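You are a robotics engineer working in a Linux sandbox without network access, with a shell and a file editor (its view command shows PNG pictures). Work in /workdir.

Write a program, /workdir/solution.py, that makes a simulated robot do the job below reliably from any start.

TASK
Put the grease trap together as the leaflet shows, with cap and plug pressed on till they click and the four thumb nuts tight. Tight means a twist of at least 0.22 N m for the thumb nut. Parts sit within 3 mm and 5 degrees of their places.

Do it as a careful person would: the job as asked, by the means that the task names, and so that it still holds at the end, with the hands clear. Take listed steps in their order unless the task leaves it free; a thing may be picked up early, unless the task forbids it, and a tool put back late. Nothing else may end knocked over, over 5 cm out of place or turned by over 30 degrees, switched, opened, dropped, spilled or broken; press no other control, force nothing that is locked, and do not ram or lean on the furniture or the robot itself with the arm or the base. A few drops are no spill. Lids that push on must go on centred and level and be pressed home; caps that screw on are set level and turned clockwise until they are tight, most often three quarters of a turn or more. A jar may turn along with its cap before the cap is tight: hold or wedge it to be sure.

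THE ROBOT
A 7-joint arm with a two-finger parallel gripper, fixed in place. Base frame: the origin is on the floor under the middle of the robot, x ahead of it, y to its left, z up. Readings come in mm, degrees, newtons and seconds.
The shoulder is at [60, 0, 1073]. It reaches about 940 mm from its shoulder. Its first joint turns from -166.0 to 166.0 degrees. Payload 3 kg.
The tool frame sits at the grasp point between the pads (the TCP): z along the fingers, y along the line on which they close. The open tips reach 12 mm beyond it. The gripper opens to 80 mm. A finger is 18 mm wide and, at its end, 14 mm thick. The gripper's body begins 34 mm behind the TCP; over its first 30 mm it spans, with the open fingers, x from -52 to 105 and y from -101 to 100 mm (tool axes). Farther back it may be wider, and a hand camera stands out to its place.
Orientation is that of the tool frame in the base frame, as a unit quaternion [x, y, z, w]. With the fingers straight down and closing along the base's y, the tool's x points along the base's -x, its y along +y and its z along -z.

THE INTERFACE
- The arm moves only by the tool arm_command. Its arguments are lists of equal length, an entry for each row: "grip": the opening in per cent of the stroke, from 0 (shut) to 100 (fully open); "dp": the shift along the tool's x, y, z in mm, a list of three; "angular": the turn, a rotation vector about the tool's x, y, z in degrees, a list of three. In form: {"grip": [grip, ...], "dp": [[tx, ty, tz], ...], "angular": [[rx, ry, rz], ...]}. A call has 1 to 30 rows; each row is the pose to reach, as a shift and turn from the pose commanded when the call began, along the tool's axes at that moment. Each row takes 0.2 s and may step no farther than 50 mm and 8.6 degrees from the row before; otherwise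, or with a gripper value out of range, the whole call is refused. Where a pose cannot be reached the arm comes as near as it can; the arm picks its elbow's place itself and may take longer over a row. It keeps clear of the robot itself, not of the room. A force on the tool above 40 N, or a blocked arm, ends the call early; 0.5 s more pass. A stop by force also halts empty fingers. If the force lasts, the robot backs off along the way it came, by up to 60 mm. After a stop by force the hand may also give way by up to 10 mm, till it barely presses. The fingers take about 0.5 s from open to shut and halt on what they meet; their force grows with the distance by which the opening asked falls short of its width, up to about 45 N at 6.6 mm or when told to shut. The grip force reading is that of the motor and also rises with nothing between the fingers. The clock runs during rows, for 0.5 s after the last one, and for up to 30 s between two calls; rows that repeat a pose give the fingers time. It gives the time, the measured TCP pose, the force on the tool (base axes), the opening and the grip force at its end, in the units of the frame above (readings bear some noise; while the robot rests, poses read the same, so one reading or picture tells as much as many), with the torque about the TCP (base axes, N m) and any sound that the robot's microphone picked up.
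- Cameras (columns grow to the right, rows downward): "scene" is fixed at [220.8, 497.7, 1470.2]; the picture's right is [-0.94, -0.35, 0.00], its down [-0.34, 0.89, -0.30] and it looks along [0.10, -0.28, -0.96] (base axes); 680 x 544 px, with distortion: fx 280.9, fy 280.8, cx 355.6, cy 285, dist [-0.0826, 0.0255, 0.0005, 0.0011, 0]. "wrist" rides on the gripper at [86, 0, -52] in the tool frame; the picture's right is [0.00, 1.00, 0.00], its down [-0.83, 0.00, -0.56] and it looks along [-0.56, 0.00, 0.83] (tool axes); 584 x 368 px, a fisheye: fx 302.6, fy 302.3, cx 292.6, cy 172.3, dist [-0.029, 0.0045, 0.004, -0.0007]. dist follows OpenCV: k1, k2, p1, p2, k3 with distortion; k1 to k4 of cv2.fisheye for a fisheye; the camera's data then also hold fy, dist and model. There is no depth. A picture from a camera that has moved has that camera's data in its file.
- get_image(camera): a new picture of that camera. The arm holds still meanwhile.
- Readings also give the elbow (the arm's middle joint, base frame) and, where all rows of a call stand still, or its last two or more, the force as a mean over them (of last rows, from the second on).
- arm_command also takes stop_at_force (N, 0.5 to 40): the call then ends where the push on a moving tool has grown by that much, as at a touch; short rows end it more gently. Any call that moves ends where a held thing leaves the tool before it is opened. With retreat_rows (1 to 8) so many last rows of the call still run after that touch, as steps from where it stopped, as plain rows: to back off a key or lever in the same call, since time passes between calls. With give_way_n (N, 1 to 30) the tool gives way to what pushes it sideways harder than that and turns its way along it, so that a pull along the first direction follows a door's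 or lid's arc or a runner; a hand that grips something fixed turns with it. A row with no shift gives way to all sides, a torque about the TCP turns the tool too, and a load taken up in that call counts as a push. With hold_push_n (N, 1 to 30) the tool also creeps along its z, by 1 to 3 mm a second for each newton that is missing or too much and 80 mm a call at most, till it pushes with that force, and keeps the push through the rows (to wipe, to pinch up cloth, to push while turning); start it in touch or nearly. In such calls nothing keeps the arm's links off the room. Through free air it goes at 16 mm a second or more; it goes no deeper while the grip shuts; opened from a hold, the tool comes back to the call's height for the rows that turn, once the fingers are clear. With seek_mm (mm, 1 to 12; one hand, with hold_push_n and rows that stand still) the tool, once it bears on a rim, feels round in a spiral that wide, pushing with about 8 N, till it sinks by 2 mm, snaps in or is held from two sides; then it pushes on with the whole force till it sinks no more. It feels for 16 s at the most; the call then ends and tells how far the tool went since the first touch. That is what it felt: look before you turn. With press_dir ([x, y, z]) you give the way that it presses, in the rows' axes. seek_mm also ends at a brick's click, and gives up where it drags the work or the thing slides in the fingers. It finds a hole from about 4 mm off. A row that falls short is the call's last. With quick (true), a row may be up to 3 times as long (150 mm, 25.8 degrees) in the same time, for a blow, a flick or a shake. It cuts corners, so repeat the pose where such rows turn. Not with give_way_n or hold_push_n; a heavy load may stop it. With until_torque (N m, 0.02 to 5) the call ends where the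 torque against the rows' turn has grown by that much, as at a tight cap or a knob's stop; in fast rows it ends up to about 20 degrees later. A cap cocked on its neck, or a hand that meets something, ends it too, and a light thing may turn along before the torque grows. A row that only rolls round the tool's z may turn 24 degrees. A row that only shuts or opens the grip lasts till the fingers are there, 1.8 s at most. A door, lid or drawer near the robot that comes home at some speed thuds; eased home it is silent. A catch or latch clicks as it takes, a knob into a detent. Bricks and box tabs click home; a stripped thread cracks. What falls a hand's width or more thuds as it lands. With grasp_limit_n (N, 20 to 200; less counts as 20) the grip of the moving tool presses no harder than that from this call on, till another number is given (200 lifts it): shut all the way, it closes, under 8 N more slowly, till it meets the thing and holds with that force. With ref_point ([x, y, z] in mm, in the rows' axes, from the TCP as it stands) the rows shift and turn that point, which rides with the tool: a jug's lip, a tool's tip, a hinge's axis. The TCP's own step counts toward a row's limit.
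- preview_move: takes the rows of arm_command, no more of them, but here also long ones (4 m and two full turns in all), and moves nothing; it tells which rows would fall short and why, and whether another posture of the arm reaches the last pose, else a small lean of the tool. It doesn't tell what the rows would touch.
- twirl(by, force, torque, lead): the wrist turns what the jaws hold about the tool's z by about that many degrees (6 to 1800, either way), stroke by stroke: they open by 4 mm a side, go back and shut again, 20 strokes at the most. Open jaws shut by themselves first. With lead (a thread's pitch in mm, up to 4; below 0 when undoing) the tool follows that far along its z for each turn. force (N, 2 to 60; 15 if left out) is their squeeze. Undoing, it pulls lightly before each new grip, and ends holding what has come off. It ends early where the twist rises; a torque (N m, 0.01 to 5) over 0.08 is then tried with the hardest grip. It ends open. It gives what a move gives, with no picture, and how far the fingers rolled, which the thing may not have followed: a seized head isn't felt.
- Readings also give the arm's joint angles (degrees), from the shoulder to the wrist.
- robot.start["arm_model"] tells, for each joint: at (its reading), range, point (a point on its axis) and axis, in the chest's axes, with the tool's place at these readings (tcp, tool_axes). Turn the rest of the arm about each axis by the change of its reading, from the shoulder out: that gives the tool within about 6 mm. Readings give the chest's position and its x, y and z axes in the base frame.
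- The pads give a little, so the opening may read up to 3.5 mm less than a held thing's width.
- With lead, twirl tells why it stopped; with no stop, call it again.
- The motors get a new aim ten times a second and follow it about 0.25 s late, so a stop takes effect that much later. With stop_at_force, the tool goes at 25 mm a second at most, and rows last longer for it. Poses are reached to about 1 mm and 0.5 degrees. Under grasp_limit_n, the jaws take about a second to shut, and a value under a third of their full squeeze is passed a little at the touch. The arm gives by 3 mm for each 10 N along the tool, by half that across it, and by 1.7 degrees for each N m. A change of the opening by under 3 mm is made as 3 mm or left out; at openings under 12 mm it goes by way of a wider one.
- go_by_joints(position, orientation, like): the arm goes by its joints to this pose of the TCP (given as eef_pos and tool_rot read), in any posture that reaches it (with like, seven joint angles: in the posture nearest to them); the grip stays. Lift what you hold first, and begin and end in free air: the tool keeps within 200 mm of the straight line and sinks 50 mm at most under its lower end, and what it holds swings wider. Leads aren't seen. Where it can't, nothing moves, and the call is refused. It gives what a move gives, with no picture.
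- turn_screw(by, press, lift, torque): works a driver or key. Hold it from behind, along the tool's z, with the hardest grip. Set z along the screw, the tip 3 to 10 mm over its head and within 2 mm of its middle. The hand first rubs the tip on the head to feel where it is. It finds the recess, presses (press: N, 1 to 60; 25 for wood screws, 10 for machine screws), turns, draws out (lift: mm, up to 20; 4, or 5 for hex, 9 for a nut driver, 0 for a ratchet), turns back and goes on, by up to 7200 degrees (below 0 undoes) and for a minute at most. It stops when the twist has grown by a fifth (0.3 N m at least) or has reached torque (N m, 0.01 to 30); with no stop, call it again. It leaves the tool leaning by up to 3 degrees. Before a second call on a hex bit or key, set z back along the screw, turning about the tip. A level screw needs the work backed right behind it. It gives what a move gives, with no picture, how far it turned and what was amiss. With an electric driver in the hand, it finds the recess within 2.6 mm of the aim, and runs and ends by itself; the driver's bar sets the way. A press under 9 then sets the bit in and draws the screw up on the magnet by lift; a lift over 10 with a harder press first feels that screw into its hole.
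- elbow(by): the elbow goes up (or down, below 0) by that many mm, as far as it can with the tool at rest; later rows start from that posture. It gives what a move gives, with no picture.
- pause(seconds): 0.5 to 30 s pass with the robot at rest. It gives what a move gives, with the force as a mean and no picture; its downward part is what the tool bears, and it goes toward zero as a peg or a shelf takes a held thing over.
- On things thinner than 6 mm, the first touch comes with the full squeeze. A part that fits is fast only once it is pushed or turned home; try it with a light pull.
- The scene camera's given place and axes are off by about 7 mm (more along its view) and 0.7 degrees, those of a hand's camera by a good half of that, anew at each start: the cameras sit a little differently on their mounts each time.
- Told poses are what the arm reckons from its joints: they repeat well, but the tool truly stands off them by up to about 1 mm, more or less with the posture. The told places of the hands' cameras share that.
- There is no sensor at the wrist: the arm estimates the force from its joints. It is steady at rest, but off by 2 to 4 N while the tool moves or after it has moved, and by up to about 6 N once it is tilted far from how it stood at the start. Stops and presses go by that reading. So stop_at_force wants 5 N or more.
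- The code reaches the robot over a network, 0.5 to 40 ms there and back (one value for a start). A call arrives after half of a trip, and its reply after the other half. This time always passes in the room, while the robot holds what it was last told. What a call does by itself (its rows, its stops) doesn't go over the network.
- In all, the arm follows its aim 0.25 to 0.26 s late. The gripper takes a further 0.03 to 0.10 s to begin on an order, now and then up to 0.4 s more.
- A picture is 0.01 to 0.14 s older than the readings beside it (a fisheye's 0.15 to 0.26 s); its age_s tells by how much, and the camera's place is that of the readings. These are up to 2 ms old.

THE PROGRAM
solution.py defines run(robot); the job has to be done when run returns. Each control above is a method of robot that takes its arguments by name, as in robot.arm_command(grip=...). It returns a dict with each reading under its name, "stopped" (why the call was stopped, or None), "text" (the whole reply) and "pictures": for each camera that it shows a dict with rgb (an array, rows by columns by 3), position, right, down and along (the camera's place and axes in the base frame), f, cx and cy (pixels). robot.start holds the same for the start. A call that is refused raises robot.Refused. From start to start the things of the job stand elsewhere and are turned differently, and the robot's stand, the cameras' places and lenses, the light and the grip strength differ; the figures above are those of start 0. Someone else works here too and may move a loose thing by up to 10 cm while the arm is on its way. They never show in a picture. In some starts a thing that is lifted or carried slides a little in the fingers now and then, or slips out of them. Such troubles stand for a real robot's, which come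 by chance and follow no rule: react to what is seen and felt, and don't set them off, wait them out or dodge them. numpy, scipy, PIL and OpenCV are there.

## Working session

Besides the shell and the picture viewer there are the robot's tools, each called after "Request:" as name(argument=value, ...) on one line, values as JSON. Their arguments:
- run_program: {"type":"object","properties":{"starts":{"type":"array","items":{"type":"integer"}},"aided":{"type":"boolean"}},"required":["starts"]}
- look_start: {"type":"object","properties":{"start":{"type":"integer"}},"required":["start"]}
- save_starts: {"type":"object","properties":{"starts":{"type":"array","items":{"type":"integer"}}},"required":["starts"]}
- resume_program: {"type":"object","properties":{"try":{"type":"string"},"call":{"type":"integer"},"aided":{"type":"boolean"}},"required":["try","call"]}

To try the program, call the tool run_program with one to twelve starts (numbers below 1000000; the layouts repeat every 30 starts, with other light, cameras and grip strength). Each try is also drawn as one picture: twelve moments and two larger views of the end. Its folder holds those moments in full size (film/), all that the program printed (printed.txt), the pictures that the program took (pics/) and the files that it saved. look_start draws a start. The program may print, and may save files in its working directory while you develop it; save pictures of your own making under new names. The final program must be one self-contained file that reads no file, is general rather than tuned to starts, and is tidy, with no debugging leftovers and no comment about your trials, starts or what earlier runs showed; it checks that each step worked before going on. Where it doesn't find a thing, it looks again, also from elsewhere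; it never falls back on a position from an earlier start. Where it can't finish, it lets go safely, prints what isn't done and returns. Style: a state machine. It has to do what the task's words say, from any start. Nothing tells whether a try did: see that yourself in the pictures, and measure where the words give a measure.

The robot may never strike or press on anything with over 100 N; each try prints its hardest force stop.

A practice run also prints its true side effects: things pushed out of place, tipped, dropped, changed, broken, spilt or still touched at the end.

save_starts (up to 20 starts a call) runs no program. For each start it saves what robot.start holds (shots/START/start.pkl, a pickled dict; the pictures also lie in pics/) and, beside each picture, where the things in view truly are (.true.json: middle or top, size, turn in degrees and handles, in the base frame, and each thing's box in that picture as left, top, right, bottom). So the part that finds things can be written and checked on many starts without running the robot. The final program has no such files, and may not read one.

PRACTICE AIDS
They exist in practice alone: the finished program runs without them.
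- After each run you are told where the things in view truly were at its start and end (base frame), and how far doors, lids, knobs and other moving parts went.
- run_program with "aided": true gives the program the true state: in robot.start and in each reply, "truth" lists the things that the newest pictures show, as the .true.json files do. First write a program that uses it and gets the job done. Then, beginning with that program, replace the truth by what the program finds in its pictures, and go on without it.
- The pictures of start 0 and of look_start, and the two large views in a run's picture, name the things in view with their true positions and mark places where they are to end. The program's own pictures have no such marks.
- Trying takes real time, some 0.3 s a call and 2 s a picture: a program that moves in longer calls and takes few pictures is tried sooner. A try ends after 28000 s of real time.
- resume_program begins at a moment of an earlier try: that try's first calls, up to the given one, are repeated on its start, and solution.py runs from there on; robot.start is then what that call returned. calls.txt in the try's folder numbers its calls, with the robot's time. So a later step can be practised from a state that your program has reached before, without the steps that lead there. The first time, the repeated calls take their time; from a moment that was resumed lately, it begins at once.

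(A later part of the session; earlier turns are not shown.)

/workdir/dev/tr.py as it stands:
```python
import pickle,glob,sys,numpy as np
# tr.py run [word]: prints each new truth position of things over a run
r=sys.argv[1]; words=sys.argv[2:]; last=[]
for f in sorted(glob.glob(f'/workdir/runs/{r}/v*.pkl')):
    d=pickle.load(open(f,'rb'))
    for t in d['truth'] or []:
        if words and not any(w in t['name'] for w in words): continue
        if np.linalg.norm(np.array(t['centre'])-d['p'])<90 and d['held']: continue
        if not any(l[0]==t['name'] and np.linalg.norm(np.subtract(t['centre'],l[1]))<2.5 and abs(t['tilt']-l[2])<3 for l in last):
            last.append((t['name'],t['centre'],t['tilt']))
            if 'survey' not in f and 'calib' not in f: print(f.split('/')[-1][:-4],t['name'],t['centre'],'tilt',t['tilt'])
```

Request:
run_program(starts=[150,151,152,153,154,155,156,157,158,159,160,161], aided=true)

```text
start 150: the program ran to its end; ended at 1582 s after 718 calls; force stops 0; side effects: none; picture: runs/039_start150/film.png
truly, at the start (base frame, mm): grease trap middle [511.0, 556.0, 828.0], turned -133.0 degrees; screen plate middle [717.0, 416.0, 817.0], turned -22.0 degrees; weir plate middle [689.0, 345.0, 817.0], turned -22.0 degrees; scum plate middle [703.0, 381.0, 817.0], turned -22.0 degrees; strainer basket middle [568.0, 256.0, 779.0], turned -161.0 degrees; dip pipe middle [394.0, 214.0, 799.0], turned -39.0 degrees; trap lid middle [154.0, 715.0, 756.0], turned -143.0 degrees; nylon washer middle [272.0, 575.0, 744.0], turned 125.0 degrees; nylon washer middle [354.0, 346.0, 744.0], turned 147.0 degrees; nylon washer middle [183.0, 435.0, 744.0], turned 64.0 degrees; nylon washer middle [513.0, 96.0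, 744.0], turned -177.0 degrees; pipe cap middle [445.0, 327.0, 753.0], turned 159.0 degrees; sampling plug middle [701.0, 203.0, 752.0], turned 93.0 degrees; thumb nut middle [112.0, 477.0, 753.0], turned 78.0 degrees; thumb nut middle [261.0, 456.0, 753.0], turned 142.0 degrees; thumb nut middle [338.0, 432.0, 753.0], turned -30.0 degrees
truly, at the end (base frame, mm): grease trap middle [509.0, 558.0, 828.0], turned -133.0 degrees; trap lid middle [509.0, 559.0, 908.0], turned -133.0 degrees; nylon washer middle [384.0, 566.0, 901.0], turned 76.0 degrees; nylon washer middle [493.0, 683.0, 901.0], turned 155.0 degrees; nylon washer middle [526.0, 432.0, 901.0], turned 31.0 degrees; nylon washer middle [635.0, 549.0, 901.0], turned -145.0 degrees; sampling plug middle [570.0, 623.0, 903.0], turned 121.0 degrees; thumb nut middle [493.0, 683.0, 919.0], turned 89.0 degrees; thumb nut middle [636.0, 549.0, 919.0], turned -92.0 degrees; thumb nut middle [383.0, 567.0, 919.0], turned 157.0 degrees; thumb nut middle [526.0, 432.0, 919.0], turned 81.0 degrees; grease trap leaflet middle [365.0, 906.0, 873.0], turned -43.0 degrees
SUMMARY 2461 r 1581.9 s  left 0

start 151: the program ran to its end; ended at 1761 s after 809 calls; force stops 0; side effects: none; picture: runs/039_start151/film.png
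truly, at the start (base frame, mm): grease trap middle [354.0, 636.0, 828.0], turned -45.0 degrees; screen plate middle [718.0, 501.0, 817.0], turned -73.0 degrees; weir plate middle [645.0, 479.0, 817.0], turned -73.0 degrees; scum plate middle [681.0, 490.0, 817.0], turned -73.0 degrees; strainer basket middle [501.0, 409.0, 779.0], turned 32.0 degrees; dip pipe middle [566.0, 279.0, 799.0], turned 105.0 degrees; trap lid middle [80.0, 815.0, 756.0], turned -133.0 degrees; nylon washer middle [269.0, 430.0, 744.0], turned -48.0 degrees; nylon washer middle [260.0, 499.0, 744.0], turned 144.0 degrees; nylon washer middle [472.0, 195.0, 744.0], turned 153.0 degrees; pipe cap middle [422.0, 332.0, 753.0], turned 152.0 degrees; sampling plug middle [331.0, 340.0, 752.0], turned 136.0 degrees; thumb nut middle [91.0, 597.0, 753.0], turned -105.0 degrees; thumb nut middle [194.0, 575.0, 753.0], turned 105.0 degrees; thumb nut middle [157.0, 522.0, 753.0], turned 157.0 degrees; thumb nut middle [320.0, 456.0, 753.0], turned -140.0 degrees
truly, at the end (base frame, mm): grease trap middle [354.0, 636.0, 828.0], turned -45.0 degrees; trap lid middle [354.0, 637.0, 908.0], turned -45.0 degrees; nylon washer middle [480.0, 649.0, 901.0], turned 163.0 degrees; nylon washer middle [342.0, 511.0, 901.0], turned -173.0 degrees; nylon washer middle [229.0, 624.0, 901.0], turned -95.0 degrees; sampling plug middle [292.0, 699.0, 903.0], turned 156.0 degrees; thumb nut middle [367.0, 762.0, 919.0], turned -93.0 degrees; thumb nut middle [480.0, 649.0, 919.0], turned -122.0 degrees; thumb nut middle [341.0, 510.0, 919.0], turned -55.0 degrees; thumb nut middle [228.0, 623.0, 919.0], turned 43.0 degrees
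SUMMARY 2707 r 1761.0 s search:screen tow:dip draw_out:washer set_down:washer left 0

start 152: the program ran to its end; ended at 1684 s after 800 calls; force stops 0; side effects: none; picture: runs/039_start152/film.png
truly, at the start (base frame, mm): grease trap middle [424.0, 636.0, 828.0], turned -45.0 degrees; screen plate middle [721.0, 481.0, 817.0], turned -68.0 degrees; weir plate middle [651.0, 452.0, 817.0], turned -68.0 degrees; scum plate middle [686.0, 467.0, 817.0], turned -68.0 degrees; strainer basket middle [570.0, 350.0, 779.0], turned 53.0 degrees; dip pipe middle [383.0, 376.0, 799.0], turned -51.0 degrees; trap lid middle [184.0, 848.0, 756.0], turned -137.0 degrees; nylon washer middle [237.0, 528.0, 744.0], turned 179.0 degrees; nylon washer middle [298.0, 555.0, 744.0], turned 51.0 degrees; nylon washer middle [156.0, 630.0, 744.0], turned -117.0 degrees; nylon washer middle [389.0, 462.0, 744.0], turned 145.0 degrees; pipe cap middle [450.0, 311.0, 753.0], turned 109.0 degrees; sampling plug middle [643.0, 217.0, 752.0], turned 142.0 degrees; thumb nut middle [217.0, 593.0, 753.0], turned -46.0 degrees; thumb nut middle [64.0, 664.0, 753.0], turned 107.0 degrees; thumb nut middle [307.0, 466.0, 753.0], turned -31.0 degrees
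truly, at the end (base frame, mm): grease trap middle [423.0, 635.0, 828.0], turned -45.0 degrees; trap lid middle [423.0, 634.0, 908.0], turned -45.0 degrees; nylon washer middle [435.0, 760.0, 901.0], turned -114.0 degrees; nylon washer middle [297.0, 621.0, 901.0], turned 82.0 degrees; nylon washer middle [410.0, 509.0, 901.0], turned -135.0 degrees; nylon washer middle [548.0, 647.0, 901.0], turned 151.0 degrees; sampling plug middle [361.0, 696.0, 903.0], turned -177.0 degrees; thumb nut middle [436.0, 761.0, 919.0], turned -54.0 degrees; thumb nut middle [549.0, 647.0, 919.0], turned 107.0 degrees; thumb nut middle [410.0, 509.0, 919.0], turned 120.0 degrees; thumb nut middle [297.0, 622.0, 919.0], turned 102.0 degrees
SUMMARY 2664 r 1684.4 s search:screen lost:dip back_off:washer left 0

start 153: the program ran to its end; ended at 1630 s after 730 calls; force stops 1, the hardest at 40 N; side effects: none; picture: runs/039_start153/film.png
truly, at the start (base frame, mm): grease trap middle [546.0, 510.0, 828.0], turned -136.0 degrees; screen plate middle [752.0, 322.0, 817.0], turned -48.0 degrees; weir plate middle [696.0, 271.0, 817.0], turned -48.0 degrees; scum plate middle [724.0, 296.0, 817.0], turned -48.0 degrees; strainer basket middle [594.0, 249.0, 779.0], turned 48.0 degrees; dip pipe middle [636.0, 36.0, 799.0], turned -96.0 degrees; trap lid middle [197.0, 735.0, 756.0], turned -126.0 degrees; nylon washer middle [385.0, 377.0, 744.0], turned 48.0 degrees; nylon washer middle [648.0, 117.0, 744.0], turned 162.0 degrees; nylon washer middle [504.0, 164.0, 744.0], turned 105.0 degrees; nylon washer middle [572.0, 152.0, 744.0], turned 42.0 degrees; pipe cap middle [390.0, 295.0, 753.0], turned 132.0 degrees; sampling plug middle [472.0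, 225.0, 752.0], turned -7.0 degrees; thumb nut middle [113.0, 538.0, 753.0], turned -149.0 degrees; thumb nut middle [278.0, 566.0, 753.0], turned -108.0 degrees; thumb nut middle [241.0, 501.0, 753.0], turned 104.0 degrees
truly, at the end (base frame, mm): grease trap middle [544.0, 510.0, 828.0], turned -137.0 degrees; trap lid middle [544.0, 510.0, 908.0], turned -137.0 degrees; nylon washer middle [419.0, 526.0, 901.0], turned 64.0 degrees; nylon washer middle [669.0, 494.0, 901.0], turned -168.0 degrees; nylon washer middle [535.0, 636.0, 901.0], turned 137.0 degrees; sampling plug middle [608.0, 571.0, 903.0], turned 7.0 degrees; thumb nut middle [419.0, 526.0, 919.0], turned -27.0 degrees; thumb nut middle [535.0, 636.0, 919.0], turned -123.0 degrees; thumb nut middle [670.0, 493.0, 919.0], turned -82.0 degrees
SUMMARY 2523 r 1630.1 s  left 0

start 154: the program ran to its end; ended at 1654 s after 758 calls; force stops 0; side effects: none; picture: runs/039_start154/film.png
truly, at the start (base frame, mm): grease trap middle [352.0, 644.0, 828.0], turned -45.0 degrees; screen plate middle [681.0, 507.0, 817.0], turned -16.0 degrees; weir plate middle [660.0, 434.0, 817.0], turned -16.0 degrees; scum plate middle [670.0, 470.0, 817.0], turned -16.0 degrees; strainer basket middle [495.0, 370.0, 779.0], turned 148.0 degrees; dip pipe middle [637.0, 275.0, 799.0], turned -125.0 degrees; trap lid middle [19.0, 797.0, 756.0], turned -37.0 degrees; nylon washer middle [201.0, 531.0, 744.0], turned -136.0 degrees; nylon washer middle [310.0, 387.0, 744.0], turned -51.0 degrees; nylon washer middle [138.0, 625.0, 744.0], turned -75.0 degrees; nylon washer middle [279.0, 510.0, 744.0], turned 114.0 degrees; pipe cap middle [527.0, 225.0, 753.0], turned -178.0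 degrees; sampling plug middle [333.0, 318.0, 752.0], turned -174.0 degrees; thumb nut middle [209.0, 848.0, 753.0], turned -121.0 degrees; thumb nut middle [126.0, 552.0, 753.0], turned 109.0 degrees; thumb nut middle [312.0, 458.0, 753.0], turned -60.0 degrees
truly, at the end (base frame, mm): grease trap middle [353.0, 644.0, 828.0], turned -45.0 degrees; trap lid middle [353.0, 643.0, 908.0], turned -45.0 degrees; nylon washer middle [340.0, 518.0, 901.0], turned -129.0 degrees; nylon washer middle [365.0, 769.0, 901.0], turned -69.0 degrees; nylon washer middle [478.0, 657.0, 901.0], turned -61.0 degrees; nylon washer middle [227.0, 630.0, 901.0], turned 159.0 degrees; sampling plug middle [290.0, 705.0, 903.0], turned -151.0 degrees; thumb nut middle [227.0, 631.0, 919.0], turned -87.0 degrees; thumb nut middle [365.0, 770.0, 919.0], turned 4.0 degrees; thumb nut middle [478.0, 658.0, 919.0], turned 40.0 degrees; thumb nut middle [341.0, 518.0, 919.0], turned -97.0 degrees
SUMMARY 2428 r 1654.3 s back_off:washer set_down:thumb left 0

start 155: the program ran to its end; ended at 1725 s after 751 calls; force stops 0; side effects: none; picture: runs/039_start155/film.png
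truly, at the start (base frame, mm): grease trap middle [504.0, 494.0, 828.0], turned -46.0 degrees; screen plate middle [827.0, 379.0, 817.0], turned -27.0 degrees; weir plate middle [793.0, 311.0, 817.0], turned -27.0 degrees; scum plate middle [810.0, 345.0, 817.0], turned -27.0 degrees; strainer basket middle [672.0, 220.0, 779.0], turned 97.0 degrees; dip pipe middle [589.0, 123.0, 799.0], turned -57.0 degrees; trap lid middle [182.0, 725.0, 756.0], turned -172.0 degrees; nylon washer middle [311.0, 381.0, 744.0], turned -46.0 degrees; nylon washer middle [402.0, 248.0, 744.0], turned -99.0 degrees; nylon washer middle [517.0, 154.0, 744.0], turned 47.0 degrees; nylon washer middle [254.0, 391.0, 744.0], turned -145.0 degrees; pipe cap middle [724.0, 98.0, 753.0], turned -54.0 degrees; sampling plug middle [494.0, 231.0, 752.0], turned 90.0 degrees; thumb nut middle [274.0, 496.0, 753.0], turned 95.0 degrees; thumb nut middle [291.0, 430.0, 753.0], turned 135.0 degrees; thumb nut middle [362.0, 404.0, 753.0], turned -155.0 degrees
truly, at the end (base frame, mm): grease trap middle [504.0, 495.0, 828.0], turned -46.0 degrees; trap lid middle [504.0, 496.0, 908.0], turned -46.0 degrees; nylon washer middle [378.0, 484.0, 901.0], turned -43.0 degrees; nylon washer middle [629.0, 507.0, 901.0], turned -93.0 degrees; nylon washer middle [517.0, 621.0, 901.0], turned -153.0 degrees; sampling plug middle [442.0, 559.0, 903.0], turned 134.0 degrees; thumb nut middle [630.0, 506.0, 919.0], turned -151.0 degrees; thumb nut middle [518.0, 621.0, 919.0], turned -74.0 degrees; thumb nut middle [378.0, 484.0, 919.0], turned -64.0 degrees
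SUMMARY 2548 r 1724.7 s lost:cap retake:cap set_down:cap set_down:cap left 0

start 156: the program ran to its end; ended at 1592 s after 719 calls; force stops 0; side effects: none; picture: runs/039_start156/film.png
truly, at the start (base frame, mm): grease trap middle [460.0, 460.0, 828.0], turned -45.0 degrees; screen plate middle [776.0, 273.0, 817.0], turned -49.0 degrees; weir plate middle [718.0, 223.0, 817.0], turned -49.0 degrees; scum plate middle [747.0, 248.0, 817.0], turned -49.0 degrees; strainer basket middle [593.0, 203.0, 779.0], turned 41.0 degrees; dip pipe middle [560.0, 98.0, 799.0], turned -68.0 degrees; trap lid middle [150.0, 703.0, 756.0], turned -116.0 degrees; nylon washer middle [280.0, 320.0, 744.0], turned 134.0 degrees; nylon washer middle [298.0, 365.0, 744.0], turned 28.0 degrees; nylon washer middle [386.0, 330.0, 744.0], turned 153.0 degrees; nylon washer middle [697.0, 407.0, 744.0], turned 38.0 degrees; pipe cap middle [650.0, 60.0, 753.0], turned -43.0 degrees; sampling plug middle [399.0, 170.0, 752.0], turned -50.0 degrees; thumb nut middle [276.0, 417.0, 753.0], turned 124.0 degrees; thumb nut middle [317.0, 280.0, 753.0], turned 23.0 degrees; thumb nut middle [451.0, 248.0, 753.0], turned 142.0 degrees
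truly, at the end (base frame, mm): grease trap middle [459.0, 459.0, 828.0], turned -45.0 degrees; trap lid middle [460.0, 459.0, 908.0], turned -45.0 degrees; nylon washer middle [448.0, 333.0, 901.0], turned 11.0 degrees; nylon washer middle [334.0, 445.0, 901.0], turned 176.0 degrees; nylon washer middle [586.0, 473.0, 901.0], turned -44.0 degrees; sampling plug middle [398.0, 521.0, 903.0], turned -4.0 degrees; thumb nut middle [585.0, 472.0, 919.0], turned -70.0 degrees; thumb nut middle [472.0, 585.0, 919.0], turned -172.0 degrees; thumb nut middle [333.0, 446.0, 919.0], turned -50.0 degrees; thumb nut middle [447.0, 333.0, 919.0], turned -145.0 degrees
SUMMARY 2382 r 1592.0 s  left 0

start 157: the program ran to its end; ended at 1551 s after 693 calls; force stops 0; side effects: none; picture: runs/039_start157/film.png
truly, at the start (base frame, mm): grease trap middle [371.0, 558.0, 828.0], turned -46.0 degrees; screen plate middle [721.0, 473.0, 817.0], turned -44.0 degrees; weir plate middle [669.0, 418.0, 817.0], turned -44.0 degrees; scum plate middle [695.0, 446.0, 817.0], turned -44.0 degrees; strainer basket middle [544.0, 347.0, 779.0], turned 25.0 degrees; dip pipe middle [453.0, 168.0, 799.0], turned -27.0 degrees; trap lid middle [104.0, 756.0, 756.0], turned -124.0 degrees; nylon washer middle [217.0, 503.0, 744.0], turned 34.0 degrees; nylon washer middle [562.0, 143.0, 744.0], turned -34.0 degrees; nylon washer middle [418.0, 312.0, 744.0], turned 86.0 degrees; nylon washer middle [182.0, 433.0, 744.0], turned 7.0 degrees; pipe cap middle [676.0, 257.0, 753.0], turned 119.0 degrees; sampling plug middle [282.0, 432.0, 752.0], turned -41.0 degrees; thumb nut middle [323.0, 365.0, 753.0], turned 50.0 degrees; thumb nut middle [116.0, 521.0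, 753.0], turned 160.0 degrees; thumb nut middle [462.0, 263.0, 753.0], turned -98.0 degrees
truly, at the end (base frame, mm): grease trap middle [372.0, 558.0, 828.0], turned -46.0 degrees; trap lid middle [371.0, 558.0, 908.0], turned -46.0 degrees; nylon washer middle [246.0, 547.0, 901.0], turned 77.0 degrees; nylon washer middle [358.0, 433.0, 901.0], turned 6.0 degrees; nylon washer middle [498.0, 569.0, 901.0], turned -12.0 degrees; sampling plug middle [310.0, 622.0, 903.0], turned 1.0 degrees; thumb nut middle [245.0, 547.0, 919.0], turned -125.0 degrees; thumb nut middle [357.0, 433.0, 919.0], turned 21.0 degrees; thumb nut middle [498.0, 569.0, 919.0], turned 78.0 degrees; thumb nut middle [386.0, 684.0, 919.0], turned 15.0 degrees
SUMMARY 2458 r 1551.3 s  left 0

start 158: the program ran to its end; ended at 2691 s after 1143 calls; force stops 0; side effects: none; picture: runs/039_start158/film.png
truly, at the start (base frame, mm): grease trap middle [358.0, 563.0, 828.0], turned -46.0 degrees; screen plate middle [681.0, 439.0, 817.0], turned -18.0 degrees; weir plate middle [657.0, 366.0, 817.0], turned -18.0 degrees; scum plate middle [669.0, 403.0, 817.0], turned -18.0 degrees; strainer basket middle [513.0, 346.0, 779.0], turned 44.0 degrees; dip pipe middle [439.0, 161.0, 799.0], turned -25.0 degrees; trap lid middle [93.0, 768.0, 756.0], turned -124.0 degrees; nylon washer middle [176.0, 530.0, 744.0], turned -93.0 degrees; nylon washer middle [313.0, 297.0, 744.0], turned -159.0 degrees; nylon washer middle [502.0, 208.0, 744.0], turned 113.0 degrees; nylon washer middle [567.0, 236.0, 744.0], turned -74.0 degrees; pipe cap middle [546.0, 158.0, 753.0], turned -31.0 degrees; sampling plug middle [460.0, 290.0, 752.0], turned -142.0 degrees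; thumb nut middle [108.0, 511.0, 753.0], turned -113.0 degrees; thumb nut middle [-20.0, 597.0, 753.0], turned -54.0 degrees; thumb nut middle [186.0, 444.0, 753.0], turned 151.0 degrees
truly, at the end (base frame, mm): grease trap middle [358.0, 563.0, 828.0], turned -46.0 degrees; trap lid middle [357.0, 563.0, 908.0], turned -46.0 degrees; nylon washer middle [94.0, 781.0, 744.0], turned 158.0 degrees; nylon washer middle [483.0, 572.0, 901.0], turned -156.0 degrees; nylon washer middle [342.0, 438.0, 901.0], turned 145.0 degrees; sampling plug middle [296.0, 627.0, 903.0], turned -109.0 degrees; thumb nut middle [374.0, 689.0, 919.0], turned 36.0 degrees; thumb nut middle [484.0, 573.0, 919.0], turned 54.0 degrees; thumb nut middle [342.0, 438.0, 919.0], turned 23.0 degrees; thumb nut middle [95.0, 790.0, 756.0], turned -22.0 degrees; grease trap leaflet middle [312.0, 955.0, 873.0], turned -47.0 degrees
SUMMARY 4228 r 2690.7 s unscrew:thumb draw_out:thumb lost:thumb retake:thumb step_back:thumb retake:washer search:washer search:washer back_off:washer search:washer STUCK:Stuck('18 attempts to follow a faint sighting have failed') step_back:thumb retake:washer STUCK:Stuck('18 attempts to follow a faint sighting have failed') back_off:thumb back_off:thumb back_off:thumb back_off:thumb step_back:thumb retake:washer STUCK:Stuck('18 attempts to follow a faint sighting have failed') left 2

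start 159: the program ran to its end; ended at 1615 s after 742 calls; force stops 0; side effects: none; picture: runs/039_start159/film.png
truly, at the start (base frame, mm): grease trap middle [462.0, 303.0, 828.0], turned -47.0 degrees; screen plate middle [837.0, 129.0, 817.0], turned -52.0 degrees; weir plate middle [777.0, 82.0, 817.0], turned -52.0 degrees; scum plate middle [807.0, 105.0, 817.0], turned -52.0 degrees; strainer basket middle [659.0, 36.0, 779.0], turned 69.0 degrees; dip pipe middle [484.0, 2.0, 799.0], turned 18.0 degrees; trap lid middle [175.0, 520.0, 756.0], turned 18.0 degrees; nylon washer middle [528.0, 77.0, 744.0], turned -59.0 degrees; nylon washer middle [402.0, 29.0, 744.0], turned 163.0 degrees; nylon washer middle [760.0, 320.0, 744.0], turned -89.0 degrees; nylon washer middle [554.0, -79.0, 744.0], turned 20.0 degrees; pipe cap middle [609.0, -113.0, 753.0], turned 102.0 degrees; sampling plug middle [708.0, -98.0, 752.0], turned 131.0 degrees; thumb nut middle [269.0, 260.0, 753.0], turned -157.0 degrees; thumb nut middle [312.0, 209.0, 753.0], turned 147.0 degrees; thumb nut middle [394.0, 125.0, 753.0], turned 9.0 degrees
truly, at the end (base frame, mm): grease trap middle [462.0, 303.0, 828.0], turned -47.0 degrees; trap lid middle [461.0, 303.0, 908.0], turned -47.0 degrees; nylon washer middle [444.0, 178.0, 901.0], turned -144.0 degrees; nylon washer middle [479.0, 429.0, 901.0], turned -157.0 degrees; nylon washer middle [336.0, 295.0, 901.0], turned -68.0 degrees; nylon washer middle [588.0, 311.0, 901.0], turned 59.0 degrees; sampling plug middle [401.0, 368.0, 903.0], turned -153.0 degrees; thumb nut middle [480.0, 428.0, 919.0], turned 45.0 degrees; thumb nut middle [444.0, 178.0, 919.0], turned -61.0 degrees; thumb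 nut middle [588.0, 310.0, 919.0], turned 171.0 degrees; thumb nut middle [336.0, 295.0, 919.0], turned 87.0 degrees
SUMMARY 2302 r 1615.4 s  left 0

start 160: the program ran to its end; ended at 1584 s after 733 calls; force stops 0; side effects: none; picture: runs/039_start160/film.png
truly, at the start (base frame, mm): grease trap middle [549.0, 516.0, 828.0], turned -45.0 degrees; screen plate middle [858.0, 389.0, 817.0], turned -17.0 degrees; weir plate middle [836.0, 316.0, 817.0], turned -17.0 degrees; scum plate middle [847.0, 353.0, 817.0], turned -17.0 degrees; strainer basket middle [700.0, 281.0, 779.0], turned 39.0 degrees; dip pipe middle [638.0, 172.0, 799.0], turned 167.0 degrees; trap lid middle [229.0, 731.0, 756.0], turned -119.0 degrees; nylon washer middle [618.0, 258.0, 744.0], turned -144.0 degrees; nylon washer middle [630.0, 96.0, 744.0], turned 132.0 degrees; nylon washer middle [404.0, 334.0, 744.0], turned -81.0 degrees; nylon washer middle [454.0, 399.0, 744.0], turned 179.0 degrees; pipe cap middle [534.0, 214.0, 753.0], turned -82.0 degrees; sampling plug middle [770.0, 170.0, 752.0], turned 163.0 degrees; thumb nut middle [347.0, 476.0, 753.0], turned 61.0 degrees; thumb nut middle [273.0, 512.0, 753.0], turned -174.0 degrees; thumb nut middle [404.0, 431.0, 753.0], turned -12.0 degrees
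truly, at the end (base frame, mm): grease trap middle [547.0, 514.0, 828.0], turned -45.0 degrees; trap lid middle [547.0, 514.0, 908.0], turned -45.0 degrees; nylon washer middle [672.0, 527.0, 901.0], turned -137.0 degrees; nylon washer middle [535.0, 388.0, 901.0], turned 159.0 degrees; nylon washer middle [559.0, 640.0, 901.0], turned -78.0 degrees; nylon washer middle [422.0, 501.0, 901.0], turned -173.0 degrees; sampling plug middle [485.0, 576.0, 903.0], turned -137.0 degrees; thumb nut middle [673.0, 527.0, 919.0], turned 121.0 degrees; thumb nut middle [560.0, 640.0, 919.0], turned -169.0 degrees; thumb nut middle [422.0, 501.0, 919.0], turned 142.0 degrees; thumb nut middle [535.0, 388.0, 919.0], turned -137.0 degrees
SUMMARY 2560 r 1584.1 s  left 0

start 161: the program ran to its end; ended at 1703 s after 773 calls; force stops 0; side effects: none; picture: runs/039_start161/film.png
truly, at the start (base frame, mm): grease trap middle [368.0, 559.0, 828.0], turned -45.0 degrees; screen plate middle [703.0, 485.0, 817.0], turned -54.0 degrees; weir plate middle [641.0, 440.0, 817.0], turned -54.0 degrees; scum plate middle [672.0, 462.0, 817.0], turned -54.0 degrees; strainer basket middle [541.0, 357.0, 779.0], turned 67.0 degrees; dip pipe middle [514.0, 164.0, 799.0], turned 40.0 degrees; trap lid middle [44.0, 778.0, 756.0], turned 84.0 degrees; nylon washer middle [62.0, 511.0, 744.0], turned 131.0 degrees; nylon washer middle [251.0, 369.0, 744.0], turned -129.0 degrees; nylon washer middle [288.0, 410.0, 744.0], turned 143.0 degrees; nylon washer middle [675.0, 298.0, 744.0], turned 141.0 degrees; pipe cap middle [388.0, 253.0, 753.0], turned 145.0 degrees; sampling plug middle [478.0, 258.0, 752.0], turned 117.0 degrees; thumb nut middle [103.0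, 548.0, 753.0], turned 135.0 degrees; thumb nut middle [145.0, 508.0, 753.0], turned -167.0 degrees; thumb nut middle [218.0, 471.0, 753.0], turned 144.0 degrees
truly, at the end (base frame, mm): grease trap middle [368.0, 558.0, 828.0], turned -44.0 degrees; trap lid middle [368.0, 557.0, 908.0], turned -43.0 degrees; nylon washer middle [359.0, 431.0, 901.0], turned -135.0 degrees; nylon washer middle [243.0, 542.0, 901.0], turned 175.0 degrees; nylon washer middle [493.0, 573.0, 901.0], turned 170.0 degrees; sampling plug middle [304.0, 617.0, 903.0], turned 159.0 degrees; thumb nut middle [359.0, 432.0, 919.0], turned -116.0 degrees; thumb nut middle [377.0, 684.0, 919.0], turned 64.0 degrees; thumb nut middle [493.0, 574.0, 919.0], turned -48.0 degrees; thumb nut middle [242.0, 542.0, 919.0], turned 61.0 degrees
SUMMARY 2486 r 1702.6 s back_off:cap lost:lid lost:thumb left 0
```

```bash
cd /workdir && grep -n "^\[" runs/039_start158/log.txt | awk 'NR>95' | cut -c1-200 | head -110; grep -n -B6 -A3 "force" runs/039_start153/log.txt | grep -v noted | grep -i -B6 -A3 "40" | head -30
```

```text
302:[731s c337 734r] approach washer at [175.  530.5 740. ] tilt 0 pitch 12 roll 0 off 0 slant 1 swerve 0 aside False spin -20 room 12
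306:[744s c340 740r] take washer 
307:[754s c344 748r] bring washer held [ 2.7  0.  15.4] open 24.2 F [ 0.7  1.1 -2.1]
312:[758s c347 752r] insert washer 
313:[762s c348 759r] release washer over 0.1 F [0.9 2.  1.1] xy [-0.  -0.1]
314:[764s c351 763r] check washer sounds 
318:[766s c353 765r] go_on thumb nut 
319:[766s c353 765r] find thumb nut 
325:[772s c357 773r] approach thumb nut at [108.6 511.2 740. ] tilt 0 pitch 0 roll 0 off 0 slant 0 swerve 0 aside False spin 0 room 12
329:[785s c360 780r] take thumb nut 
330:[796s c364 789r] bring thumb nut held [ 0.3  0.  22.5] open 34.1 F [ 0.3  0.8 -0.5]
336:[805s c368 798r] insert thumb nut 
337:[807s c369 804r] screw thumb nut over 7.2 F [2.8 3.6 5.5] xy [-0.  1.]
351:[873s c395 989r] release thumb nut over 0.6 F [ 1.3  2.2 -0.3] xy [0.6 1.2]
352:[876s c398 994r] check thumb nut sounds 
356:[880s c400 997r] go_on thumb nut 
357:[880s c400 997r] find thumb nut 
363:[891s c407 1006r] approach thumb nut at [185.8 444.1 740. ] tilt 0 pitch 0 roll 0 off 0 slant 0 swerve 0 aside False spin 0 room 12
367:[904s c410 1013r] take thumb nut 
368:[915s c414 1023r] bring thumb nut held [-0.1  0.  23.2] open 34.1 F [-0.1  1.1 -2.3]
374:[924s c418 1031r] insert thumb nut 
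375:[926s c419 1039r] screw thumb nut over 8.5 F [0.1 0.2 0.8] xy [-0.1  0.4]
389:[992s c445 1259r] release thumb nut over 0.4 F [ 2.2  1.2 -1.7] xy [-0.4  1. ]
390:[994s c448 1263r] check thumb nut sounds 
394:[999s c450 1267r] go_on thumb nut 
395:[999s c450 1267r] find thumb nut 
401:[1014s c460 1278r] approach thumb nut at [-20.2 596.9 740. ] tilt 0 pitch 0 roll 0 off 0 slant 0 swerve 0 aside False spin 10 room 12
405:[1026s c463 1284r] take thumb nut 
406:[1037s c467 1292r] bring thumb nut held [ 0.5  0.  23.3] open 34.4 F [ 1.6  1.3 -1.1]
412:[1044s c470 1299r] insert thumb nut 
413:[1046s c471 1305r] screw thumb nut over 8.7 F [0.9 2.5 0.3] xy [0.1 0.8]
427:[1112s c497 1508r] release thumb nut over 0.6 F [ 2.5  1.5 -0.2] xy [0.1 0.9]
428:[1114s c500 1513r] check thumb nut sounds 
432:[1122s c505 1518r] go_on thumb nut 
433:[1122s c505 1518r] find thumb nut 
439:[1129s c509 1527r] approach thumb nut at [301.8 395.3 740. ] tilt 0 pitch 12 roll 0 off 0 slant 1 swerve 0 aside False spin 0 room 12
443:[1143s c512 1535r] take thumb nut 
444:[1155s c516 1544r] bring thumb nut held [ 4.8  0.  22.5] open 35.0 F [ 0.9  2.1 -2. ]
449:[1164s c520 1553r] insert thumb nut 
450:[1167s c521 1559r] screw thumb nut over 8.1 F [1.  2.5 0.5] xy [-0.3  0.6]
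464:[1234s c547 1775r] release thumb nut over 1.1 F [ 2.5 -0.5 -0.4] xy [0.1 0.9]
465:[1236s c550 1781r] check thumb nut sounds 
469:[1244s c555 1786r] go_on thumb nut 
470:[1244s c555 1786r] tighten thumb nut 
477:[1276s c572 1846r] check thumb nut sounds 
481:[1284s c577 1850r] go_on thumb nut 
482:[1284s c577 1850r] tighten thumb nut 
489:[1317s c591 1926r] check thumb nut sounds 
493:[1321s c593 1929r] go_on thumb nut 
494:[1321s c593 1929r] tighten thumb nut 
501:[1350s c607 1986r] check thumb nut sounds 
505:[1354s c609 1989r] go_on thumb nut 
506:[1354s c609 1989r] tighten thumb nut 
513:[1384s c623 2047r] check thumb nut sounds 
517:[1387s c625 2050r] go_on thumb nut 
518:[1387s c625 2050r] tighten thumb nut 
528:[1415s c642 2111r] check thumb nut sounds 
532:[1424s c647 2143r] go_on thumb nut 
533:[1424s c647 2143r] tighten thumb nut 
545:[1467s c665 2328r] check thumb nut sounds 
549:[1472s c667 2350r] go_on thumb nut 
550:[1472s c667 2350r] tighten thumb nut 
559:[1498s c683 2455r] check thumb nut sounds 
563:[1507s c688 2483r] go_on thumb nut 
564:[1507s c688 2483r] tighten thumb nut 
573:[1534s c704 2565r] check thumb nut sounds 
577:[1539s c706 2569r] go_on thumb nut 
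578:[1539s c706 2569r] inspect thumb nut 
588:[1555s c715 2580r] go_on thumb nut 
589:[1555s c715 2580r] inspect thumb nut 
599:[1568s c721 2590r] go_on thumb nut 
600:[1568s c721 2590r] inspect thumb nut 
610:[1581s c727 2600r] go_on thumb nut 
611:[1581s c727 2600r] inspect thumb nut 
618:[1589s c731 2606r] unscrew thumb nut 
642:[1747s c790 3046r] draw_out thumb nut over 18.6 F [ 1.2  1.3 -2.3] xy [0.9 1.2]
643:[1748s c791 3047r] lost thumb nut at [232.7 554.1 957.8] local [-78.8 -97.  217.8]
649:[1760s c799 3057r] retake thumb nut 
677:[1770s c805 3069r] approach thumb nut at [288.3 554.6 899.1] tilt 2 pitch 0 roll 0 off 0 slant 0 swerve 0 aside False spin -10 room 12
684:[1781s c808 3075r] take thumb nut 
685:[1791s c812 3085r] bring thumb nut held [-0.1  0.  23. ] open 34.1 F [ 1.   1.5 -3.1]
699:[1817s c822 3126r] step_back thumb nut 
700:[1837s c828 3154r] retake washer 
715:[1846s c834 3174r] find washer 
731:[1861s c838 3197r] find washer 
747:[1873s c842 3215r] find washer 
748:[1873s c842 3215r] search washer 
751:[1880s c844 3226r] find washer 
767:[1889s c848 3241r] find washer 
783:[1900s c852 3260r] find washer 
799:[1913s c856 3280r] find washer 
815:[1930s c863 3307r] find washer 
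831:[1941s c867 3327r] find washer 
847:[1955s c871 3349r] find washer 
848:[1955s c871 3349r] search washer 
889:[2063s c918 3506r] find washer 
905:[2071s c922 3518r] find washer 
921:[2079s c926 3529r] find washer 
937:[2086s c930 3540r] find washer 
953:[2095s c934 3555r] find washer 
969:[2124s c942 3578r] find washer 
985:[2151s c950 3598r] find washer 
1001:[2173s c960 3615r] find washer 
1017:[2184s c964 3629r] find washer 
1033:[2207s c972 3647r] approach washer at [732.1  -9.6 753. ] tilt 90 pitch 22 roll 0 off 0 slant 0 swerve 0 aside True spin -48 room 12
1041:[2224s c975 3656r] back_off washer 
1042:[2226s c976 3657r] find washer 
1058:[2233s c980 3668r] find washer 
1059:[2233s c980 3668r] search washer 
1064:[2247s c984 3683r] find washer 
243-[616s c259 627r] bring washer held [ 1.8  0.  12.9] open 24.0 F [-3.4  0.  -0.8]
244-    look v058_bring [534.6 638.8 947.7] spin 10 err [ 0.2  0.2 -0.3] q3 9.9
245-      truth held [ 0.8 -1.6  4.3] 0 nylon washer
246-      fit measure_held [-0.3  0.5  0.   0.   0.   0. ] sup 0.64 shown 0.62
247-      fit track_trap [-0.8  0.4  0.   0.   0.  -0.1] sup 0.92 shown 0.32
248-[621s c262 633r] insert washer 
249:      >> 629.6 [535.6 636.4 910.5] [-0.2  0.5  1.9] open 24.0 ['the tool went since the first touch: [-0.1, -3.2, -19.0]', 'stopped in row 5: the force on the tool passed its limit at 40 N (the readings are from after the stop); the commanded pose is now the measured one']
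250-[630s c265 653r] release washer over 0.5 F [-0.2  0.5  1.9] xy [1.6 1.9]
251-[632s c268 659r] check washer sounds 
252-    look v059_check [ 517.   614.5 1010.3] spin -0 err [-0.1  0.5  0.3] q3 8.7
```

```bash
cd /workdir && python3 dev/tr.py 039_start158 washer nut | tail -40
```

```text
v056_check nylon washer [373.0, 689.0, 902.0] tilt 0
v061_check nylon washer [343.0, 438.0, 902.0] tilt 0
v066_check nylon washer [484.0, 573.0, 902.0] tilt 0
v071_check nylon washer [231.0, 554.0, 902.0] tilt 0
v076_check thumb nut [373.0, 689.0, 920.0] tilt 0
v081_check thumb nut [342.0, 438.0, 921.0] tilt 0
v086_check thumb nut [484.0, 573.0, 920.0] tilt 0
v101_check nylon washer [237.0, 561.0, 909.0] tilt 0
v107_check nylon washer [241.0, 554.0, 908.0] tilt 0
v120_lost nylon washer [299.0, 554.0, 901.0] tilt 0
v129_retake nylon washer [100.0, 775.0, 745.0] tilt 0
v132_find nylon washer [103.0, 773.0, 745.0] tilt 0
v134_find nylon washer [106.0, 774.0, 744.0] tilt 0
v136_search nylon washer [106.0, 777.0, 744.0] tilt 0
v139_find nylon washer [104.0, 779.0, 745.0] tilt 0
v141_find nylon washer [101.0, 778.0, 745.0] tilt 0
v211_retake nylon washer [97.0, 774.0, 744.0] tilt 0
v219_find nylon washer [97.0, 778.0, 744.0] tilt 0
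v241_retake nylon washer [92.0, 776.0, 744.0] tilt 0
v244_find nylon washer [94.0, 778.0, 745.0] tilt 0
```

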